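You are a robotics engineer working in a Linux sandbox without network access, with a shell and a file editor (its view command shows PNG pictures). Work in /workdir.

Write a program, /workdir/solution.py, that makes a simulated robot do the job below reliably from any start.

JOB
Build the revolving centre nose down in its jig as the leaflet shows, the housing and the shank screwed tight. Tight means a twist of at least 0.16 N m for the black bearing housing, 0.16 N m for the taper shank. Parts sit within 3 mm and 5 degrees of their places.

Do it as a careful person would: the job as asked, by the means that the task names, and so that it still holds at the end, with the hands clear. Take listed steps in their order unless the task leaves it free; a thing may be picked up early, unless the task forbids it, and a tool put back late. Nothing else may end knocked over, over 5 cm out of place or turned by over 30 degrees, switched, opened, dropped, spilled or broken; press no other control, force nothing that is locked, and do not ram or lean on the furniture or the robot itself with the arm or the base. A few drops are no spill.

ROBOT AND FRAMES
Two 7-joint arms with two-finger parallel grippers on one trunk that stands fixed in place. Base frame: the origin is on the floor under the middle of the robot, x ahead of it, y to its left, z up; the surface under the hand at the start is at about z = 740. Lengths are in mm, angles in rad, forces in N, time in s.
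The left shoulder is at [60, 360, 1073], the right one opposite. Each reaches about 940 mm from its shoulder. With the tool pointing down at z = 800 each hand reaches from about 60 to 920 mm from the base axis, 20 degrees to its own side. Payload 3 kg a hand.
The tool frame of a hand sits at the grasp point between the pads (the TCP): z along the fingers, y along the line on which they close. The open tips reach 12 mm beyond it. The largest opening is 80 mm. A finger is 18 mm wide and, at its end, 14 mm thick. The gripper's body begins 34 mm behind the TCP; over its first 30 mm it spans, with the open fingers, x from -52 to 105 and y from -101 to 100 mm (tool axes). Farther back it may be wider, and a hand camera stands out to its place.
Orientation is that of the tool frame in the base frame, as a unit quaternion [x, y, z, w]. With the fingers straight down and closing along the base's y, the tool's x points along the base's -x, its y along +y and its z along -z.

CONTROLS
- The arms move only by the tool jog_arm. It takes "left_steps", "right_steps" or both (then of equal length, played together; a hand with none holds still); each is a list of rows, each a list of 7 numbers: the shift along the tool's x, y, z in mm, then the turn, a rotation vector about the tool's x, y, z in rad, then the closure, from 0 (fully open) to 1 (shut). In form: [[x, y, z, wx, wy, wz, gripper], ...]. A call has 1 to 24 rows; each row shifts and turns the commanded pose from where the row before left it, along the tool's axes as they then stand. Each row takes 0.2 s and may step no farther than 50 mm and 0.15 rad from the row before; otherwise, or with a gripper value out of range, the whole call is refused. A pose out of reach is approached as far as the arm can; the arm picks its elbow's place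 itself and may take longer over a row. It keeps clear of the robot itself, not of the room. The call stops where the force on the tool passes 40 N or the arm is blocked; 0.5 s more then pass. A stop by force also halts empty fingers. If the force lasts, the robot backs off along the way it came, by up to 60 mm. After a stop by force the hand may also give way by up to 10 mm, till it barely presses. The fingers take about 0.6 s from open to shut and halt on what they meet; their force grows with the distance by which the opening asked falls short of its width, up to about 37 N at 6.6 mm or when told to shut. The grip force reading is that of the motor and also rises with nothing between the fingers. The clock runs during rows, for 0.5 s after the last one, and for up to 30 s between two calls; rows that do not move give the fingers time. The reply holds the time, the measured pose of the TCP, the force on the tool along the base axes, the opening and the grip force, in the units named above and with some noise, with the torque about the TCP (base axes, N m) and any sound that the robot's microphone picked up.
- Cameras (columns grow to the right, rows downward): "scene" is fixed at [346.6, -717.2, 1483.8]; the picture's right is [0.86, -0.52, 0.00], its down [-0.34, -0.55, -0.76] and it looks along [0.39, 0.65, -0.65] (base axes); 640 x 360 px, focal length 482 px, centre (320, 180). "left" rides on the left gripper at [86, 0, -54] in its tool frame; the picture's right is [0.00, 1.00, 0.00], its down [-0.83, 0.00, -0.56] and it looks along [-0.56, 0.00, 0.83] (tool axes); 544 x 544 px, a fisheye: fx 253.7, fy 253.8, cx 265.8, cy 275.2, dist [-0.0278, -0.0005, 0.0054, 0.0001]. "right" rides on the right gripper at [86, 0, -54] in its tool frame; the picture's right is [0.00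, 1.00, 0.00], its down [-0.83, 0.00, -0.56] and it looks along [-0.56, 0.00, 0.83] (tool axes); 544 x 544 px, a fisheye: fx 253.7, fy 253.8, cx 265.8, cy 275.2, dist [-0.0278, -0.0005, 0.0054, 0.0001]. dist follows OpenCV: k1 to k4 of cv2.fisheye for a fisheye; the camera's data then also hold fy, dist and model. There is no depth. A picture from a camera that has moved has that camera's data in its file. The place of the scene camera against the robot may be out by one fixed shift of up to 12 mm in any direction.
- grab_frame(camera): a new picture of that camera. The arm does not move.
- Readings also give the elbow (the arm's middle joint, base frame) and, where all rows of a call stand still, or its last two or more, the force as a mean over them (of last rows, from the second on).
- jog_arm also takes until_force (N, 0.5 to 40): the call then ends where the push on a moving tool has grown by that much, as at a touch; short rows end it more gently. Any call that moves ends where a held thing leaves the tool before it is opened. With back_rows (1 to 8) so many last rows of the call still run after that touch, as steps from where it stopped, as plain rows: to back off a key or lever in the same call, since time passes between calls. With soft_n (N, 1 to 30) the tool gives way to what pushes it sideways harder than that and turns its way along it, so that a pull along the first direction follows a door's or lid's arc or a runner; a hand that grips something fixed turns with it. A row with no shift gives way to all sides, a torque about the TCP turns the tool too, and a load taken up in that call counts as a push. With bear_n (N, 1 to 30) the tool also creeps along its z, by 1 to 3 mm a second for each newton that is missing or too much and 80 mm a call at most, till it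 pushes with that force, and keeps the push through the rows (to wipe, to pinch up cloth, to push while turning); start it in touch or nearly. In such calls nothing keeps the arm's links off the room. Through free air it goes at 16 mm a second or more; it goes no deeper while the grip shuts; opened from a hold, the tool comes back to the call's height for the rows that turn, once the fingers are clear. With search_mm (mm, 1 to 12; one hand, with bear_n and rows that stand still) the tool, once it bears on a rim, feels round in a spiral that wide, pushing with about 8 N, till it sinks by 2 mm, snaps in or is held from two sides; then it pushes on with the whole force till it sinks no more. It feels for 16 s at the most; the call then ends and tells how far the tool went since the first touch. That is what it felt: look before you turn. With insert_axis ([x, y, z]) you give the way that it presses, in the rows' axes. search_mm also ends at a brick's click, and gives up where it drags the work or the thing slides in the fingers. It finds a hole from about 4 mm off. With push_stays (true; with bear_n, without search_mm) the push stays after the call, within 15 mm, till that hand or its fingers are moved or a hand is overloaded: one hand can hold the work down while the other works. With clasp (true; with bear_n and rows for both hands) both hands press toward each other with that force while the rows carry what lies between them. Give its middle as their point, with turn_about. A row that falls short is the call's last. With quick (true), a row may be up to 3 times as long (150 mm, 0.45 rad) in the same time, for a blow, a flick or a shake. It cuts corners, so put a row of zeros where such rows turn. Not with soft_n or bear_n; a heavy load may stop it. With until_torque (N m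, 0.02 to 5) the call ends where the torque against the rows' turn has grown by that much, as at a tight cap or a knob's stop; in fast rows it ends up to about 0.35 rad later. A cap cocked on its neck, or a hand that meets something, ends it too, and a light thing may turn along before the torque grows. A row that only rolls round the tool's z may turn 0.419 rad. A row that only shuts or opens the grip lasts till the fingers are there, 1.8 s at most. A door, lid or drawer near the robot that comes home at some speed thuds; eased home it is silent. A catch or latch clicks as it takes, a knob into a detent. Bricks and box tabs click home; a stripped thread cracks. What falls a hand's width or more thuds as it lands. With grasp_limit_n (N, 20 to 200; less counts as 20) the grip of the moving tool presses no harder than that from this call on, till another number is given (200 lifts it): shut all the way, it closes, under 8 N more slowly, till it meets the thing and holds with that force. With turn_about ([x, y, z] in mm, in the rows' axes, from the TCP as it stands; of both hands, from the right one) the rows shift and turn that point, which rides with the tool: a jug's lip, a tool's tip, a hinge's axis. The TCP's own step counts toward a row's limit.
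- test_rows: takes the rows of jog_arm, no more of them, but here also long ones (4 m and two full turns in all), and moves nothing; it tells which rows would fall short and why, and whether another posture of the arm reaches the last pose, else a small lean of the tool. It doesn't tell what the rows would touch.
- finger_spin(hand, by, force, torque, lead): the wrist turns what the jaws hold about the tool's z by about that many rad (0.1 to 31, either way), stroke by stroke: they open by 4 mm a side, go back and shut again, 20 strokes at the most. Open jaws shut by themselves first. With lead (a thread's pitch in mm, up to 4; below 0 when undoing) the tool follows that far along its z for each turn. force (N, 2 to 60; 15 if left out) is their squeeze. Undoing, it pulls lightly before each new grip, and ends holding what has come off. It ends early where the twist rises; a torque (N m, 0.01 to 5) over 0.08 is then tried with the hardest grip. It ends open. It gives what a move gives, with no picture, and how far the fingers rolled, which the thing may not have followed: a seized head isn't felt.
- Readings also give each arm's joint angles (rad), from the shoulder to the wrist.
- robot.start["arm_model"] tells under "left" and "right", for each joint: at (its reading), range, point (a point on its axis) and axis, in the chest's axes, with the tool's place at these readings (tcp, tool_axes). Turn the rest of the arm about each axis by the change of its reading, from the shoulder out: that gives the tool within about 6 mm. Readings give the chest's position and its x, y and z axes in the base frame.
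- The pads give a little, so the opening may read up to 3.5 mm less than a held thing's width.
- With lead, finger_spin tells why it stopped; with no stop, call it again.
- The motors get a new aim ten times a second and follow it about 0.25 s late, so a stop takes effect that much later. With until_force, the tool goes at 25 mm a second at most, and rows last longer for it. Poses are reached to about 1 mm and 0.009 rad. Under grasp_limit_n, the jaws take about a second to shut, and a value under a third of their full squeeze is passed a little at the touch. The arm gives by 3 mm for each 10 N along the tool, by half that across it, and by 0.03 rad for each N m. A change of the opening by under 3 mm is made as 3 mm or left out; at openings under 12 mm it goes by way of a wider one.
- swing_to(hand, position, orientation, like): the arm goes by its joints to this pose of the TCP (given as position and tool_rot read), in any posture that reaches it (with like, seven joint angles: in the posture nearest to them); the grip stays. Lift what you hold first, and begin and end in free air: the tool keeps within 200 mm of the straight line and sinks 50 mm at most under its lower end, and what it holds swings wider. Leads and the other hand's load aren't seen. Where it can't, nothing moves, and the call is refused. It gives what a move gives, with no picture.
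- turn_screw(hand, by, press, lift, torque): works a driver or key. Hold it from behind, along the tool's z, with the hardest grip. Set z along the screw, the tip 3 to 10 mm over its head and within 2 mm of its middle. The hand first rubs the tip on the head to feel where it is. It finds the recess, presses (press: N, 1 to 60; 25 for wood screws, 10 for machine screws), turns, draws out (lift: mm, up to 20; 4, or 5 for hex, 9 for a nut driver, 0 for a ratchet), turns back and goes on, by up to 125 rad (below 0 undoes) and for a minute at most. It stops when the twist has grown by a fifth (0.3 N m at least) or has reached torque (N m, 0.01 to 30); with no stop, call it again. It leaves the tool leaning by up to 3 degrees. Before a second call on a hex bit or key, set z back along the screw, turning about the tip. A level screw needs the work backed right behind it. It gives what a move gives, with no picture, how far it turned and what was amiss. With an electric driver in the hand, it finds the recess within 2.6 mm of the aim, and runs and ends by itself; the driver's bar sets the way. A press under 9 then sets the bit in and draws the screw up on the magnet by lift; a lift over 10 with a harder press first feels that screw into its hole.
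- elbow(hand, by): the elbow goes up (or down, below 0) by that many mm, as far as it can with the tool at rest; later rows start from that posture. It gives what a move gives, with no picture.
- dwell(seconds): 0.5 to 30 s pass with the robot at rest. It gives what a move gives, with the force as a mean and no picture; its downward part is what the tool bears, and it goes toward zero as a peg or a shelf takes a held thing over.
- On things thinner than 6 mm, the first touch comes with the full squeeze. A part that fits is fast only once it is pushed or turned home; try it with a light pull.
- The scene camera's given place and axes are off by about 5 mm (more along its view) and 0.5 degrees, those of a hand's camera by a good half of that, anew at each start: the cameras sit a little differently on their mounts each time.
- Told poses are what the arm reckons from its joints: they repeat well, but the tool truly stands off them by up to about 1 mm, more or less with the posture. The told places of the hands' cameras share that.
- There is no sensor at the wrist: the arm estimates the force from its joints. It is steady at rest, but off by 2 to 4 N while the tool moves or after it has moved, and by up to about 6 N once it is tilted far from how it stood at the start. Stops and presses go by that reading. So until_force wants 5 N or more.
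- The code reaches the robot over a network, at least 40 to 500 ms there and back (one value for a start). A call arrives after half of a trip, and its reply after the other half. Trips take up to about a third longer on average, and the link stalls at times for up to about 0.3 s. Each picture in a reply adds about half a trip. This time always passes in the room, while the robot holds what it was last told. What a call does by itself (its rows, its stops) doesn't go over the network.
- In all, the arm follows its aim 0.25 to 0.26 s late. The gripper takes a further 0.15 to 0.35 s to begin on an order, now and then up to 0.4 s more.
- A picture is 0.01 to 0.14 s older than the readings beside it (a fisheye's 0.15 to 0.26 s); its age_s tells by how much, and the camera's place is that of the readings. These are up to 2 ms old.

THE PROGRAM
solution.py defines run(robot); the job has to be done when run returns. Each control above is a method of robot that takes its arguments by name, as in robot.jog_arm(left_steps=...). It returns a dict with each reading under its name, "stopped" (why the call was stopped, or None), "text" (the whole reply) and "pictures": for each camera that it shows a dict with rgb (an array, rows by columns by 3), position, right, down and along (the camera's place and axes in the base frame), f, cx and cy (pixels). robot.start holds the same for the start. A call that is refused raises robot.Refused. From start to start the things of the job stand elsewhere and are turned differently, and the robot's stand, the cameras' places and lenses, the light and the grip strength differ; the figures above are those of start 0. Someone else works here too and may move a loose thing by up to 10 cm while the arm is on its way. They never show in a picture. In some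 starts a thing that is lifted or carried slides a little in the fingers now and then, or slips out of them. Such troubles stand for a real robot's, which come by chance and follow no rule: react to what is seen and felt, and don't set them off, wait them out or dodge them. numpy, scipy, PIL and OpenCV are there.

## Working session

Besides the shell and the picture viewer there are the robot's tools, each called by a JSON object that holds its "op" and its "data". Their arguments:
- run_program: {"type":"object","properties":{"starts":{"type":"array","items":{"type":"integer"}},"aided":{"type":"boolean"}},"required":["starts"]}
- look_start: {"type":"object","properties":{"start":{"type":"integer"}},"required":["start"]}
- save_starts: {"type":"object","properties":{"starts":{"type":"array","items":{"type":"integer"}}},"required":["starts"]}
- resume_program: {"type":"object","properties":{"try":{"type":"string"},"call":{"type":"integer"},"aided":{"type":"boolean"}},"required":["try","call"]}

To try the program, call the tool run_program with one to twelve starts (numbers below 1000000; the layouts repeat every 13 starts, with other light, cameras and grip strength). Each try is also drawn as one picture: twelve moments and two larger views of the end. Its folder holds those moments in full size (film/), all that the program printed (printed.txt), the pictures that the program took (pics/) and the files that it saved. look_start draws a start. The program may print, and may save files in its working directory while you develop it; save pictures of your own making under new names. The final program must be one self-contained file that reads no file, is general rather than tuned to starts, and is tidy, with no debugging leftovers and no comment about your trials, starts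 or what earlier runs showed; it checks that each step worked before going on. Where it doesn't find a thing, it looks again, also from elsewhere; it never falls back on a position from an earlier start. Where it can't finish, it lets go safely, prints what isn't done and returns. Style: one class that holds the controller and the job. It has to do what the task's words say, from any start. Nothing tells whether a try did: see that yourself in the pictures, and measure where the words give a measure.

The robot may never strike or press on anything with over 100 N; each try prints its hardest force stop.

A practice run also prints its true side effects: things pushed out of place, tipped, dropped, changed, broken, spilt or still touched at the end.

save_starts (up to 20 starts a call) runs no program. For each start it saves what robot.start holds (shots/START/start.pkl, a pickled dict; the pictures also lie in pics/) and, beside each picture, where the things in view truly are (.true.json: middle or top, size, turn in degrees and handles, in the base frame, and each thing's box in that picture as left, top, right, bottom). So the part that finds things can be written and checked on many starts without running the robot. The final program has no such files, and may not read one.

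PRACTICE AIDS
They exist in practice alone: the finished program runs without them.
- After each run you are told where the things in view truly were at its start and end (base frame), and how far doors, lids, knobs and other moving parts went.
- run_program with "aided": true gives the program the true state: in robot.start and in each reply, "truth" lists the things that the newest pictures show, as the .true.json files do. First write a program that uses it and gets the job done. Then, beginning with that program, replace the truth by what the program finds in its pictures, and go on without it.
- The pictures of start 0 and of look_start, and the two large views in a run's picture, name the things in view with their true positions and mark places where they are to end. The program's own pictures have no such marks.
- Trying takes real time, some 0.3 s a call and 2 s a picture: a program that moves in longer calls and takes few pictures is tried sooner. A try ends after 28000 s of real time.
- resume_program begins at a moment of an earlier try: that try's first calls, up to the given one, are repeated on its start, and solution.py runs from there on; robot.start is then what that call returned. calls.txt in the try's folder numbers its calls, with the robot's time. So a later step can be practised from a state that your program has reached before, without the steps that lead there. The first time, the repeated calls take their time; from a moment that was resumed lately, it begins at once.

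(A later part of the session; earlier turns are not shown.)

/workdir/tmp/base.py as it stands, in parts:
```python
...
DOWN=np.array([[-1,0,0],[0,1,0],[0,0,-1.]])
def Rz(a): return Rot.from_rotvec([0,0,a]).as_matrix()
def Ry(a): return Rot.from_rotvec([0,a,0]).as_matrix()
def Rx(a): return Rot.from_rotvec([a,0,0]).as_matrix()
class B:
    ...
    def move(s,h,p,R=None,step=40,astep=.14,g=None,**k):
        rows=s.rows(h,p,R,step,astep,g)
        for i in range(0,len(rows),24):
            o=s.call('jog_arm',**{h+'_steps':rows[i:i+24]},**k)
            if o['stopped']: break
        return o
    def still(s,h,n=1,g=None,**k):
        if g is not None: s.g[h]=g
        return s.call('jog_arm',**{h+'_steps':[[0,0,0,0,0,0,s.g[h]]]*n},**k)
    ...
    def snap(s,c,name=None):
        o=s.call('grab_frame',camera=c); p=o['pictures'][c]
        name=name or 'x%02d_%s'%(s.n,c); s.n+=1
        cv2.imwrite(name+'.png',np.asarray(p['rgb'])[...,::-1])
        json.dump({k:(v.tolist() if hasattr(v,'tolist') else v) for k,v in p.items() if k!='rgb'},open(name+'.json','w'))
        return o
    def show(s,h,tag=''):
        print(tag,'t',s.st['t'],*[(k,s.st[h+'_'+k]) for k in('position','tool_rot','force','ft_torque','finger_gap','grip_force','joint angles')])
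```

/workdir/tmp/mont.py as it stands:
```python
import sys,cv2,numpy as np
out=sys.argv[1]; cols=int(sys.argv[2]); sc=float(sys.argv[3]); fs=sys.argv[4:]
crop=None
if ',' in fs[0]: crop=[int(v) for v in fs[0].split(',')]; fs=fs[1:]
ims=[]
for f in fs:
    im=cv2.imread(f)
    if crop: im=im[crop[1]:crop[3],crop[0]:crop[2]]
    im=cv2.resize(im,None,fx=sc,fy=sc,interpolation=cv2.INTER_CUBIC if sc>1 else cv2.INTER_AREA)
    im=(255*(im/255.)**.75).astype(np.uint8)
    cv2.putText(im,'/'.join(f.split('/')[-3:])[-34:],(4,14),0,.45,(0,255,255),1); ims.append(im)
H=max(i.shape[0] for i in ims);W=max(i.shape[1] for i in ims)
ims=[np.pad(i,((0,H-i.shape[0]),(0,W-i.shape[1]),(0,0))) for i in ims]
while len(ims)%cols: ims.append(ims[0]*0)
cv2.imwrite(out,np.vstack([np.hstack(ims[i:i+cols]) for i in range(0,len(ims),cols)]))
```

View /workdir/tmp/a.png

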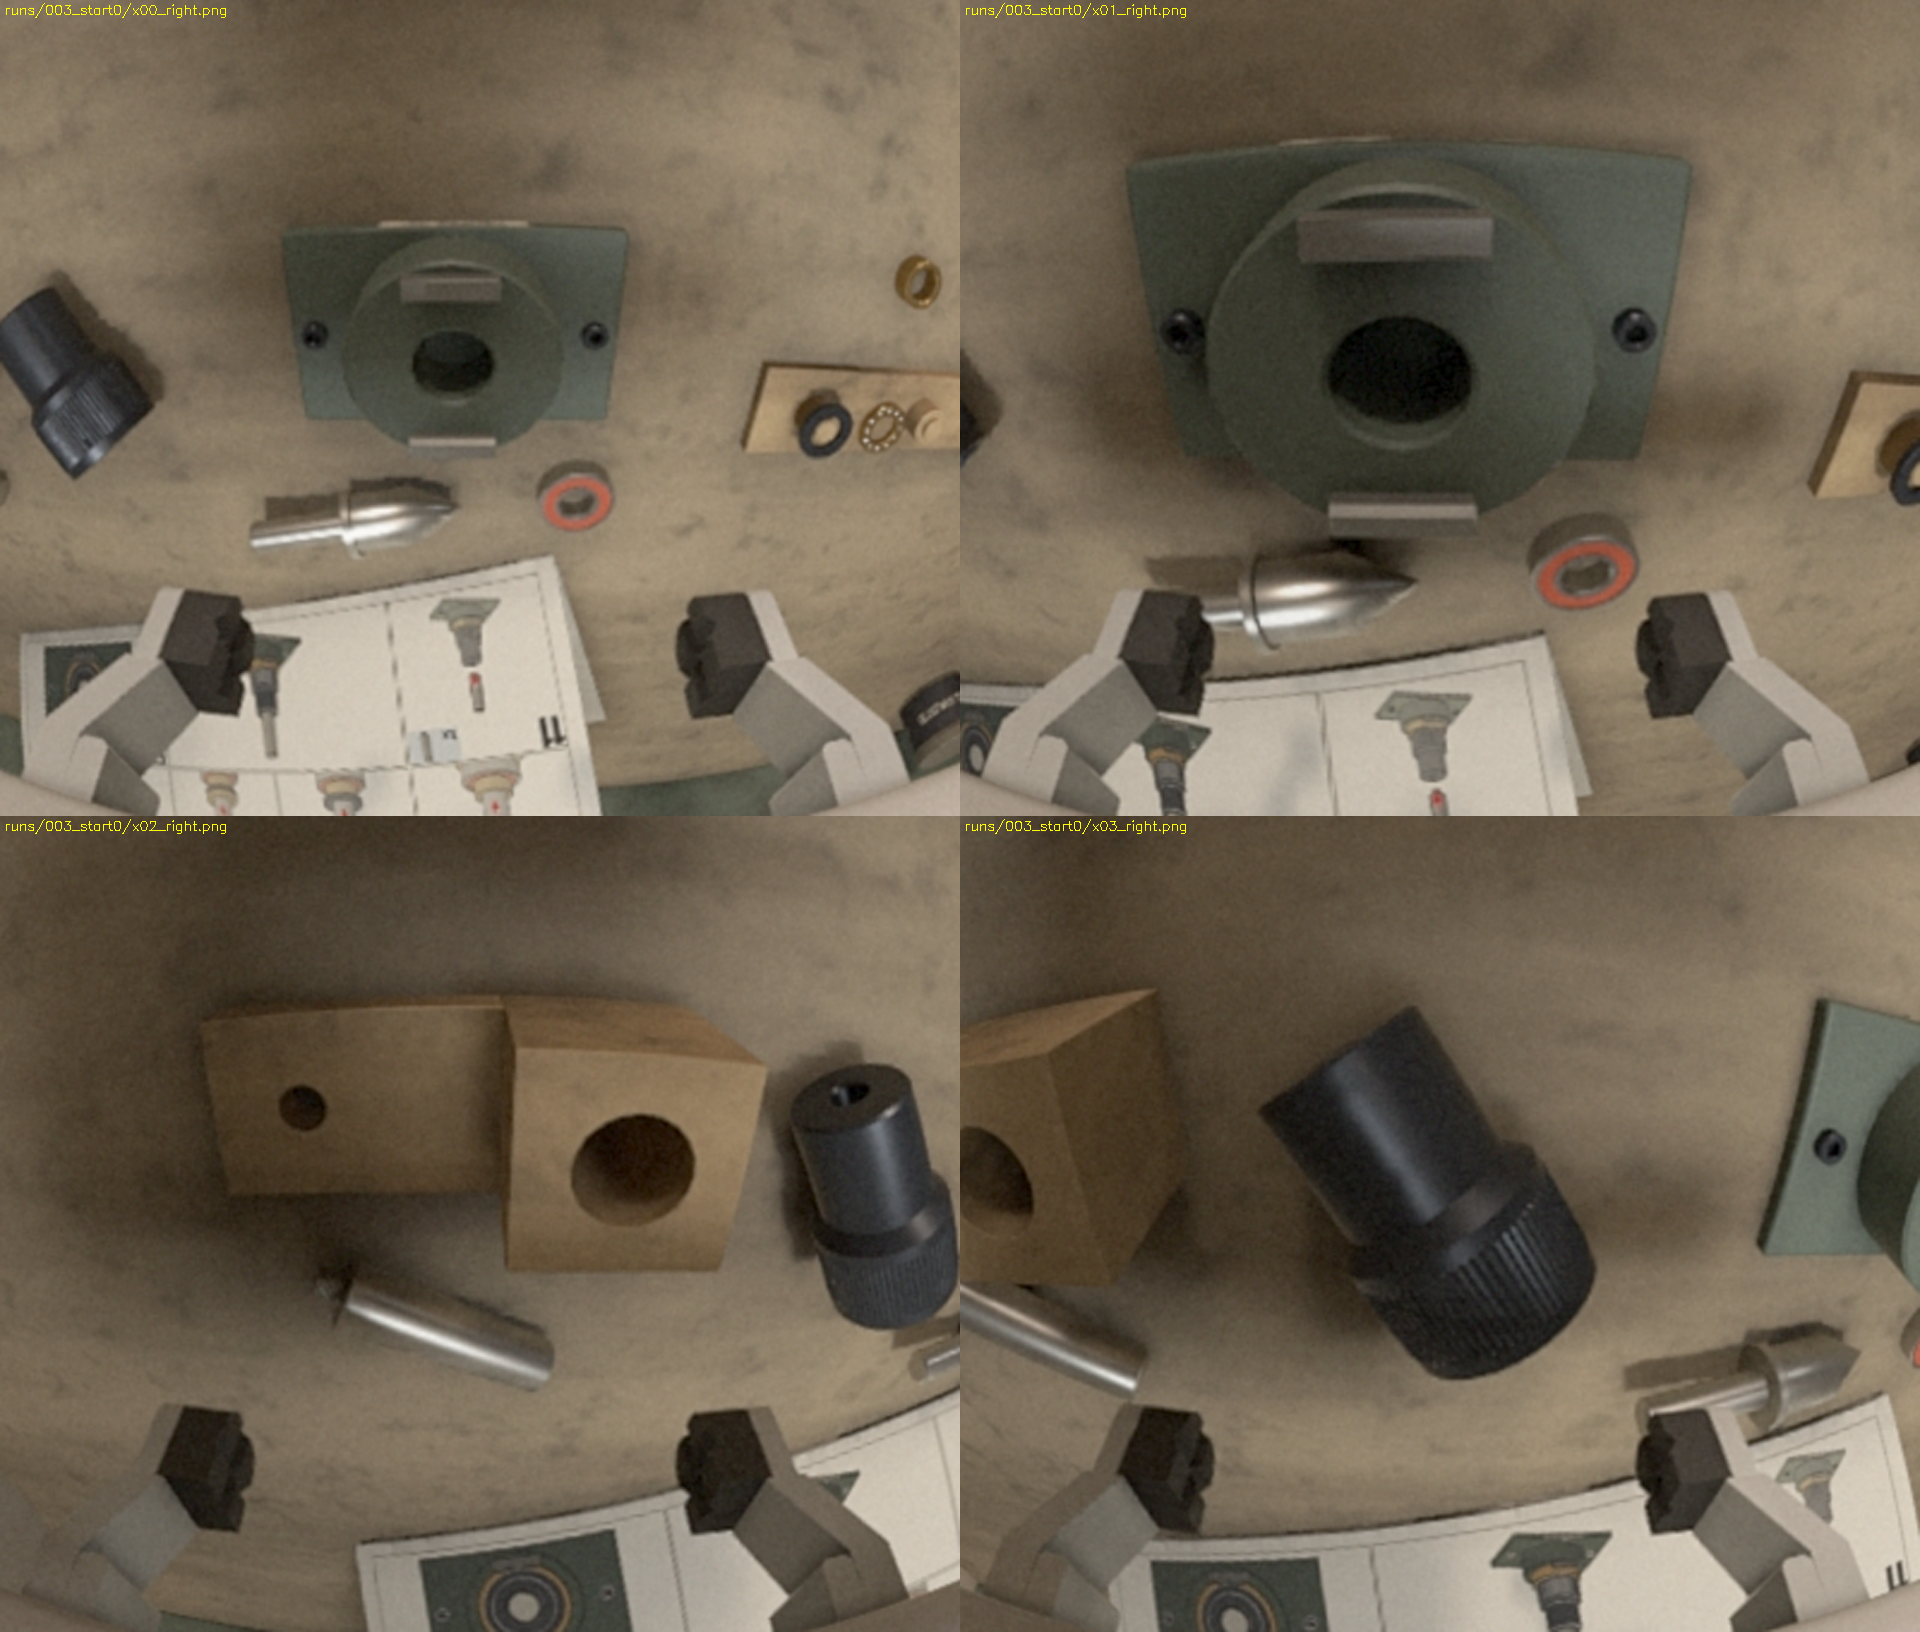

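View /workdir/tmp/b.png

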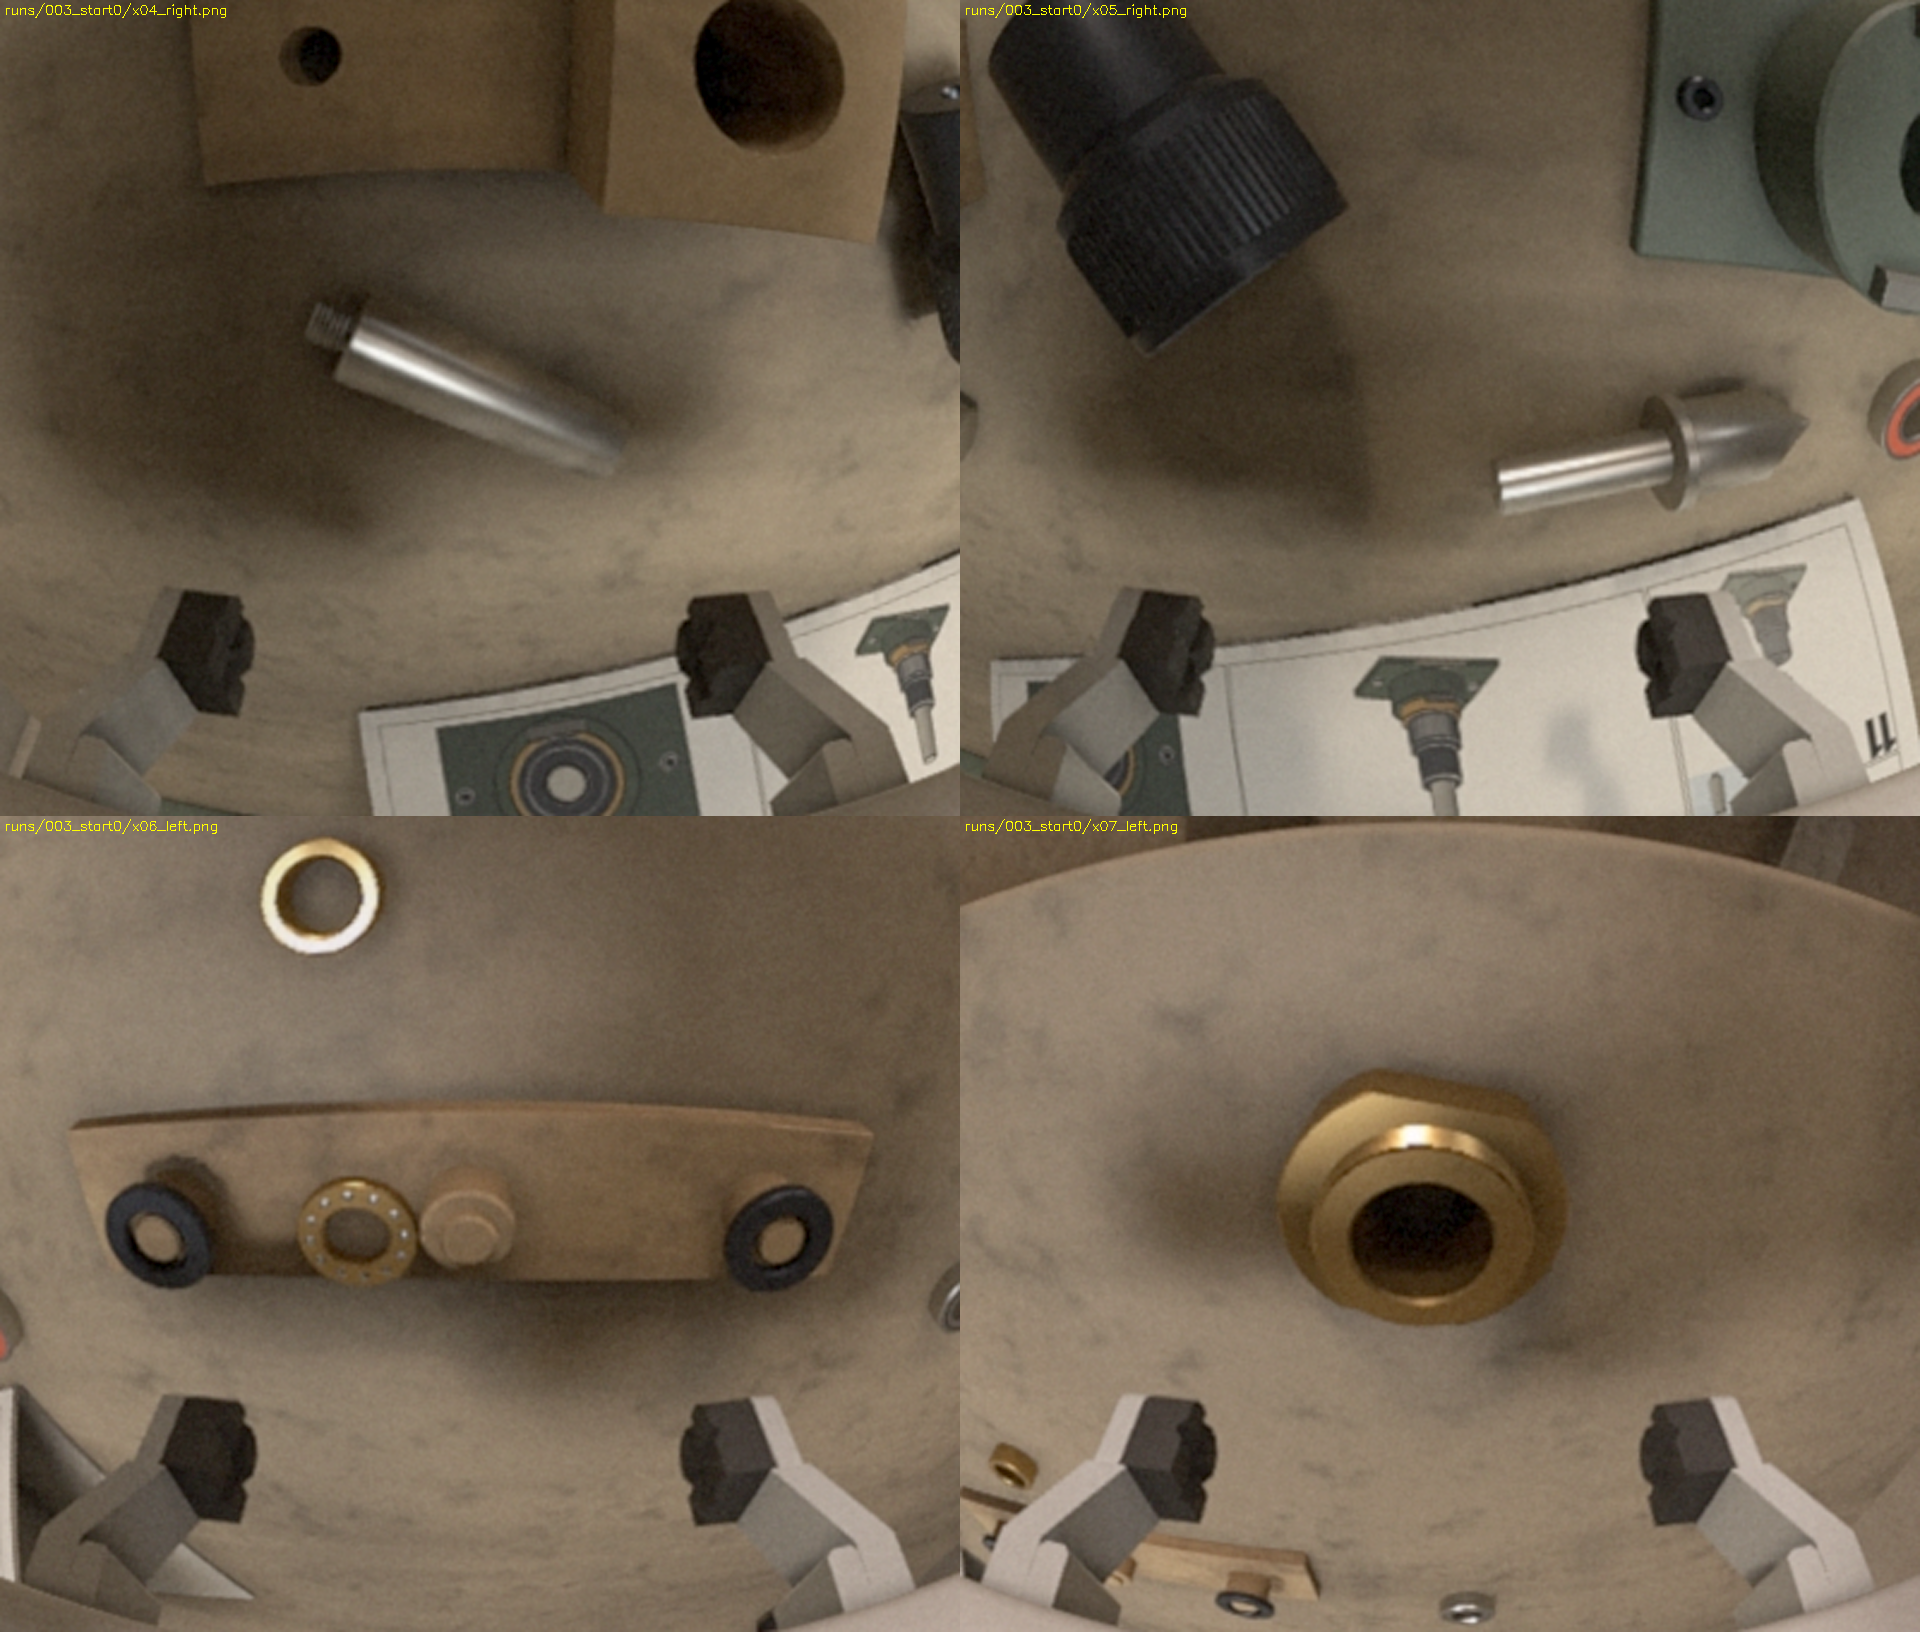

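View /workdir/tmp/c.png

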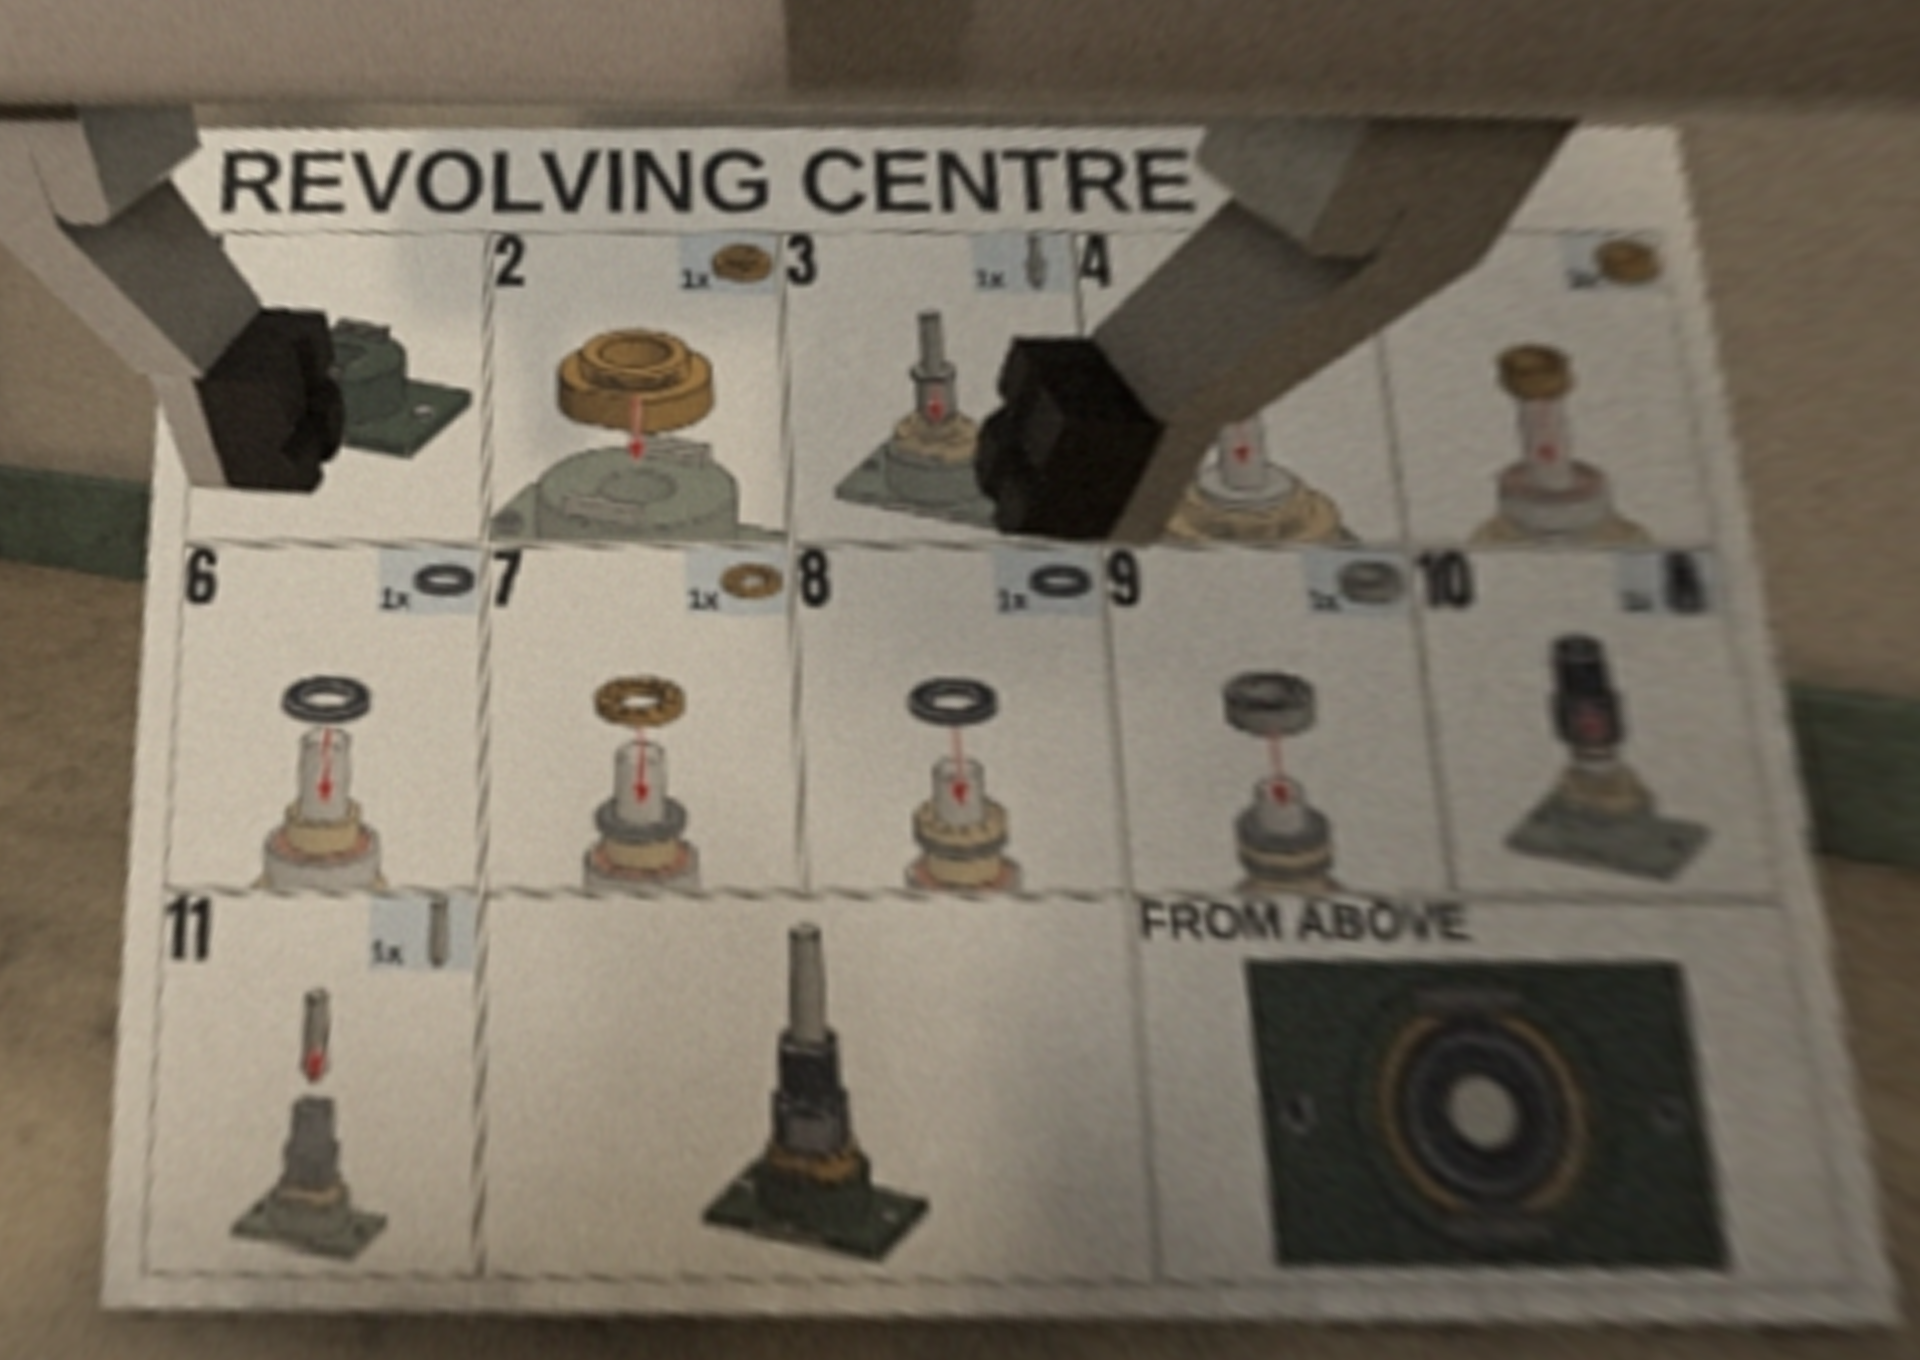

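```bash
cd /workdir
cat tmp/base.py > solution.py; cat >> solution.py <<'E'
def run(robot):
    b=B(robot)
    def view(h,t,yaw,tilt,dist,roll=0):
        R=Rz(yaw)@DOWN@Ry(tilt)@Rx(roll)
        p=np.array(t,float)-R@(np.array([86,0,-54])+dist*np.array([-.45,0,.89]))
        b.move(h,p,R); b.still(h); b.show(h,p.round()); b.snap(h)
    J=[760,-100,765]
    view('right',J,0,.3,200)
    view('right',J,0,-.5,190)
    view('right',J,-1.3,0,200)
    view('right',J,1.4,0,200)
    view('right',J,1.4,-.45,220)
    b.move('right',[700,-350,950],Rz(1.5)@DOWN)
    K=[760,-410,760]
    view('right',K,1.5,0,200)
    view('right',K,2.8,.1,200)
    view('right',K,0,-.5,210)
    view('right',K,-1.3,0,200)
    b.move('right',[600,-350,1000],DOWN)
    N=[605,271,750]
    view('left',N,0,.3,160)
    view('left',N,0,-.6,160)
    view('left',N,1.4,-.4,160)
    view('left',N,-1.4,-.4,160)
    C=[790,110,750]
    view('left',C,-1.2,-.2,160)
    view('left',C,0,-.5,160)
    view('left',[830,270,745],0,-.1,150)
    b.move('left',[550,300,1000],DOWN)
    b.move('right',[550,-30,1000],Rx(1.2)@DOWN)
    b.move('left',[550,45,1000],Rx(-1.2)@Rz(-1.57)@DOWN); b.still('left')
    b.show('left');b.show('right');b.snap('left');b.snap('right')
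    b.move('left',[530,35,985]); b.still('left')
    b.show('left');b.show('right');b.snap('left');b.snap('right')
    b.move('left',[550,200,1050]);b.move('right',[550,-100,950],DOWN);b.still('left')
    b.show('left');b.show('right');b.snap('left')
    b.still('right',4,g=.6);b.show('right');b.snap('right')
    b.still('right',4,g=1);b.show('right');b.snap('right')
E
```

```text
(no output)
```

{"op": "run_program", "data": {"starts": [0], "aided": true}}

```text
start 0: the program ran to its end; ended at 81 s after 68 calls; force stops 0; side effects: none; picture: runs/004_start0/film.png
truly, at the start (base frame, mm): bronze nose ring middle [605.0, 271.0, 751.0], turned -101.0 degrees; pointed spindle middle [860.0, -155.0, 756.0], turned -170.0 degrees; large ball bearing middle [852.0, -56.0, 745.0], turned 168.0 degrees; bronze spacer middle [737.0, 92.0, 745.0], turned 121.0 degrees; black thrust washer middle [805.0, 190.0, 762.0], turned -90.0 degrees; ball cage middle [811.0, 95.0, 750.0], turned -86.0 degrees; black thrust washer middle [805.0, 50.0, 762.0], turned -90.0 degrees; small ball bearing middle [840.0, 292.0, 744.0], turned -153.0 degrees; black bearing housing middle [778.0, -274.0, 764.0], turned -147.0 degrees; taper shank middle [841.0, -411.0, 751.0], turned 62.0 degrees
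truly, at the end (base frame, mm): bronze nose ring middle [605.0, 271.0, 751.0], turned -101.0 degrees; pointed spindle middle [860.0, -155.0, 756.0], turned -170.0 degrees; large ball bearing middle [852.0, -56.0, 745.0], turned 168.0 degrees; bronze spacer middle [737.0, 92.0, 745.0], turned 121.0 degrees; black thrust washer middle [805.0, 190.0, 762.0], turned -90.0 degrees; ball cage middle [811.0, 95.0, 750.0], turned -86.0 degrees; black thrust washer middle [805.0, 50.0, 762.0], turned -90.0 degrees; small ball bearing middle [840.0, 292.0, 744.0], turned -153.0 degrees; black bearing housing middle [778.0, -274.0, 764.0], turned -147.0 degrees; taper shank middle [841.0, -411.0, 751.0], turned 62.0 degrees
('ft_torque', [0.23, 0.31, 0.11]) ('finger_gap', 79.9) ('grip_force', 0.0) ('joint angles', [0.438, 0.777, -0.129, 1.717, -0.443, 0.202, 0.782])
[840. 270. 826.] t 59.5 ('position', [840.0, 270.0, 825.4]) ('tool_rot', [0.0, 0.999, -0.001, 0.051]) ('force', [0.0, 0.0, -0.3]) ('ft_torque', [0.19, -0.08, 0.12]) ('finger_gap', 79.9) ('grip_force', 0.1) ('joint angles', [0.005, 1.025, 0.173, 1.147, -0.201, 0.881, 0.208])
 t 70.0 ('position', [549.9, 45.1, 999.5]) ('tool_rot', [0.584, 0.583, -0.399, 0.4]) ('force', [-2.5, -0.3, 0.7]) ('ft_torque', [0.22, 0.03, 0.25]) ('finger_gap', 79.9) ('grip_force', 0.0) ('joint angles', [0.136, 0.185, 0.197, 2.246, 1.538, 1.051, -2.363])
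 t 70.0 ('position', [550.3, -30.3, 1000.8]) ('tool_rot', [-0.001, 0.825, 0.565, -0.001]) ('force', [0.8, -1.7, -2.2]) ('ft_torque', [0.44, 0.04, -0.05]) ('finger_gap', 79.9) ('grip_force', 0.0) ('joint angles', [0.721, 0.206, -0.384, 2.229, 1.618, 1.129, -0.782])
 t 71.8 ('position', [530.0, 34.7, 985.0]) ('tool_rot', [0.583, 0.583, -0.4, 0.399]) ('force', [-1.7, 0.0, 1.0]) ('ft_torque', [0.03, 0.14, 0.17]) ('finger_gap', 79.9) ('grip_force', 0.1) ('joint angles', [0.154, 0.178, 0.216, 2.295, 1.59, 1.026, -2.412])
 t 71.8 ('position', [550.2, -30.3, 1000.8]) ('tool_rot', [-0.001, 0.825, 0.565, -0.001]) ('force', [1.9, -1.8, -2.6]) ('ft_torque', [0.47, 0.12, 0.06]) ('finger_gap', 79.9) ('grip_force', 0.0) ('joint angles', [0.721, 0.206, -0.384, 2.229, 1.618, 1.129, -0.784])
 t 76.7 ('position', [549.1, 199.5, 1050.3]) ('tool_rot', [0.583, 0.583, -0.4, 0.399]) ('force', [-2.3, -0.8, 0.5]) ('ft_torque', [0.08, -0.03, 0.16]) ('finger_gap', 79.9) ('grip_force', 0.1) ('joint angles', [-0.052, 0.024, 0.026, 2.313, 1.281, 1.333, -2.307])
 t 76.7 ('position', [550.2, -99.5, 949.6]) ('tool_rot', [0.002, 1.0, 0.001, -0.001]) ('force', [1.2, -0.9, -0.9]) ('ft_torque', [0.2, 0.26, 0.02]) ('finger_gap', 79.9) ('grip_force', 0.0) ('joint angles', [0.979, 0.202, -0.499, 2.175, 0.138, 0.794, 0.394])
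 t 78.7 ('position', [550.2, -99.5, 949.7]) ('tool_rot', [0.002, 1.0, 0.001, -0.001]) ('force', [1.1, -0.8, -0.6]) ('ft_torque', [0.16, 0.24, 0.01]) ('finger_gap', 32.1) ('grip_force', 0.0) ('joint angles', [0.979, 0.202, -0.499, 2.175, 0.138, 0.794, 0.394])
 t 80.6 ('position', [550.2, -99.5, 949.7]) ('tool_rot', [0.002, 1.0, 0.001, -0.001]) ('force', [1.4, -0.9, -0.9]) ('ft_torque', [0.2, 0.29, 0.03]) ('finger_gap', 0.0) ('grip_force', 28.9) ('joint angles', [0.979, 0.202, -0.499, 2.175, 0.138, 0.794, 0.394])
```

```bash
cd /workdir; R=runs/004_start0; python3 tmp/mont.py tmp/a.png 3 1.6 70,100,470,440 $R/x0[0-8]*.png;python3 tmp/mont.py tmp/b.png 3 1.6 70,100,470,440 $R/x09*.png $R/x1[0-5]*.png; python3 tmp/mont.py tmp/c.png 3 1.2  $R/x1[6-9]*.png $R/x2*.png
```

```text
(no output)
```

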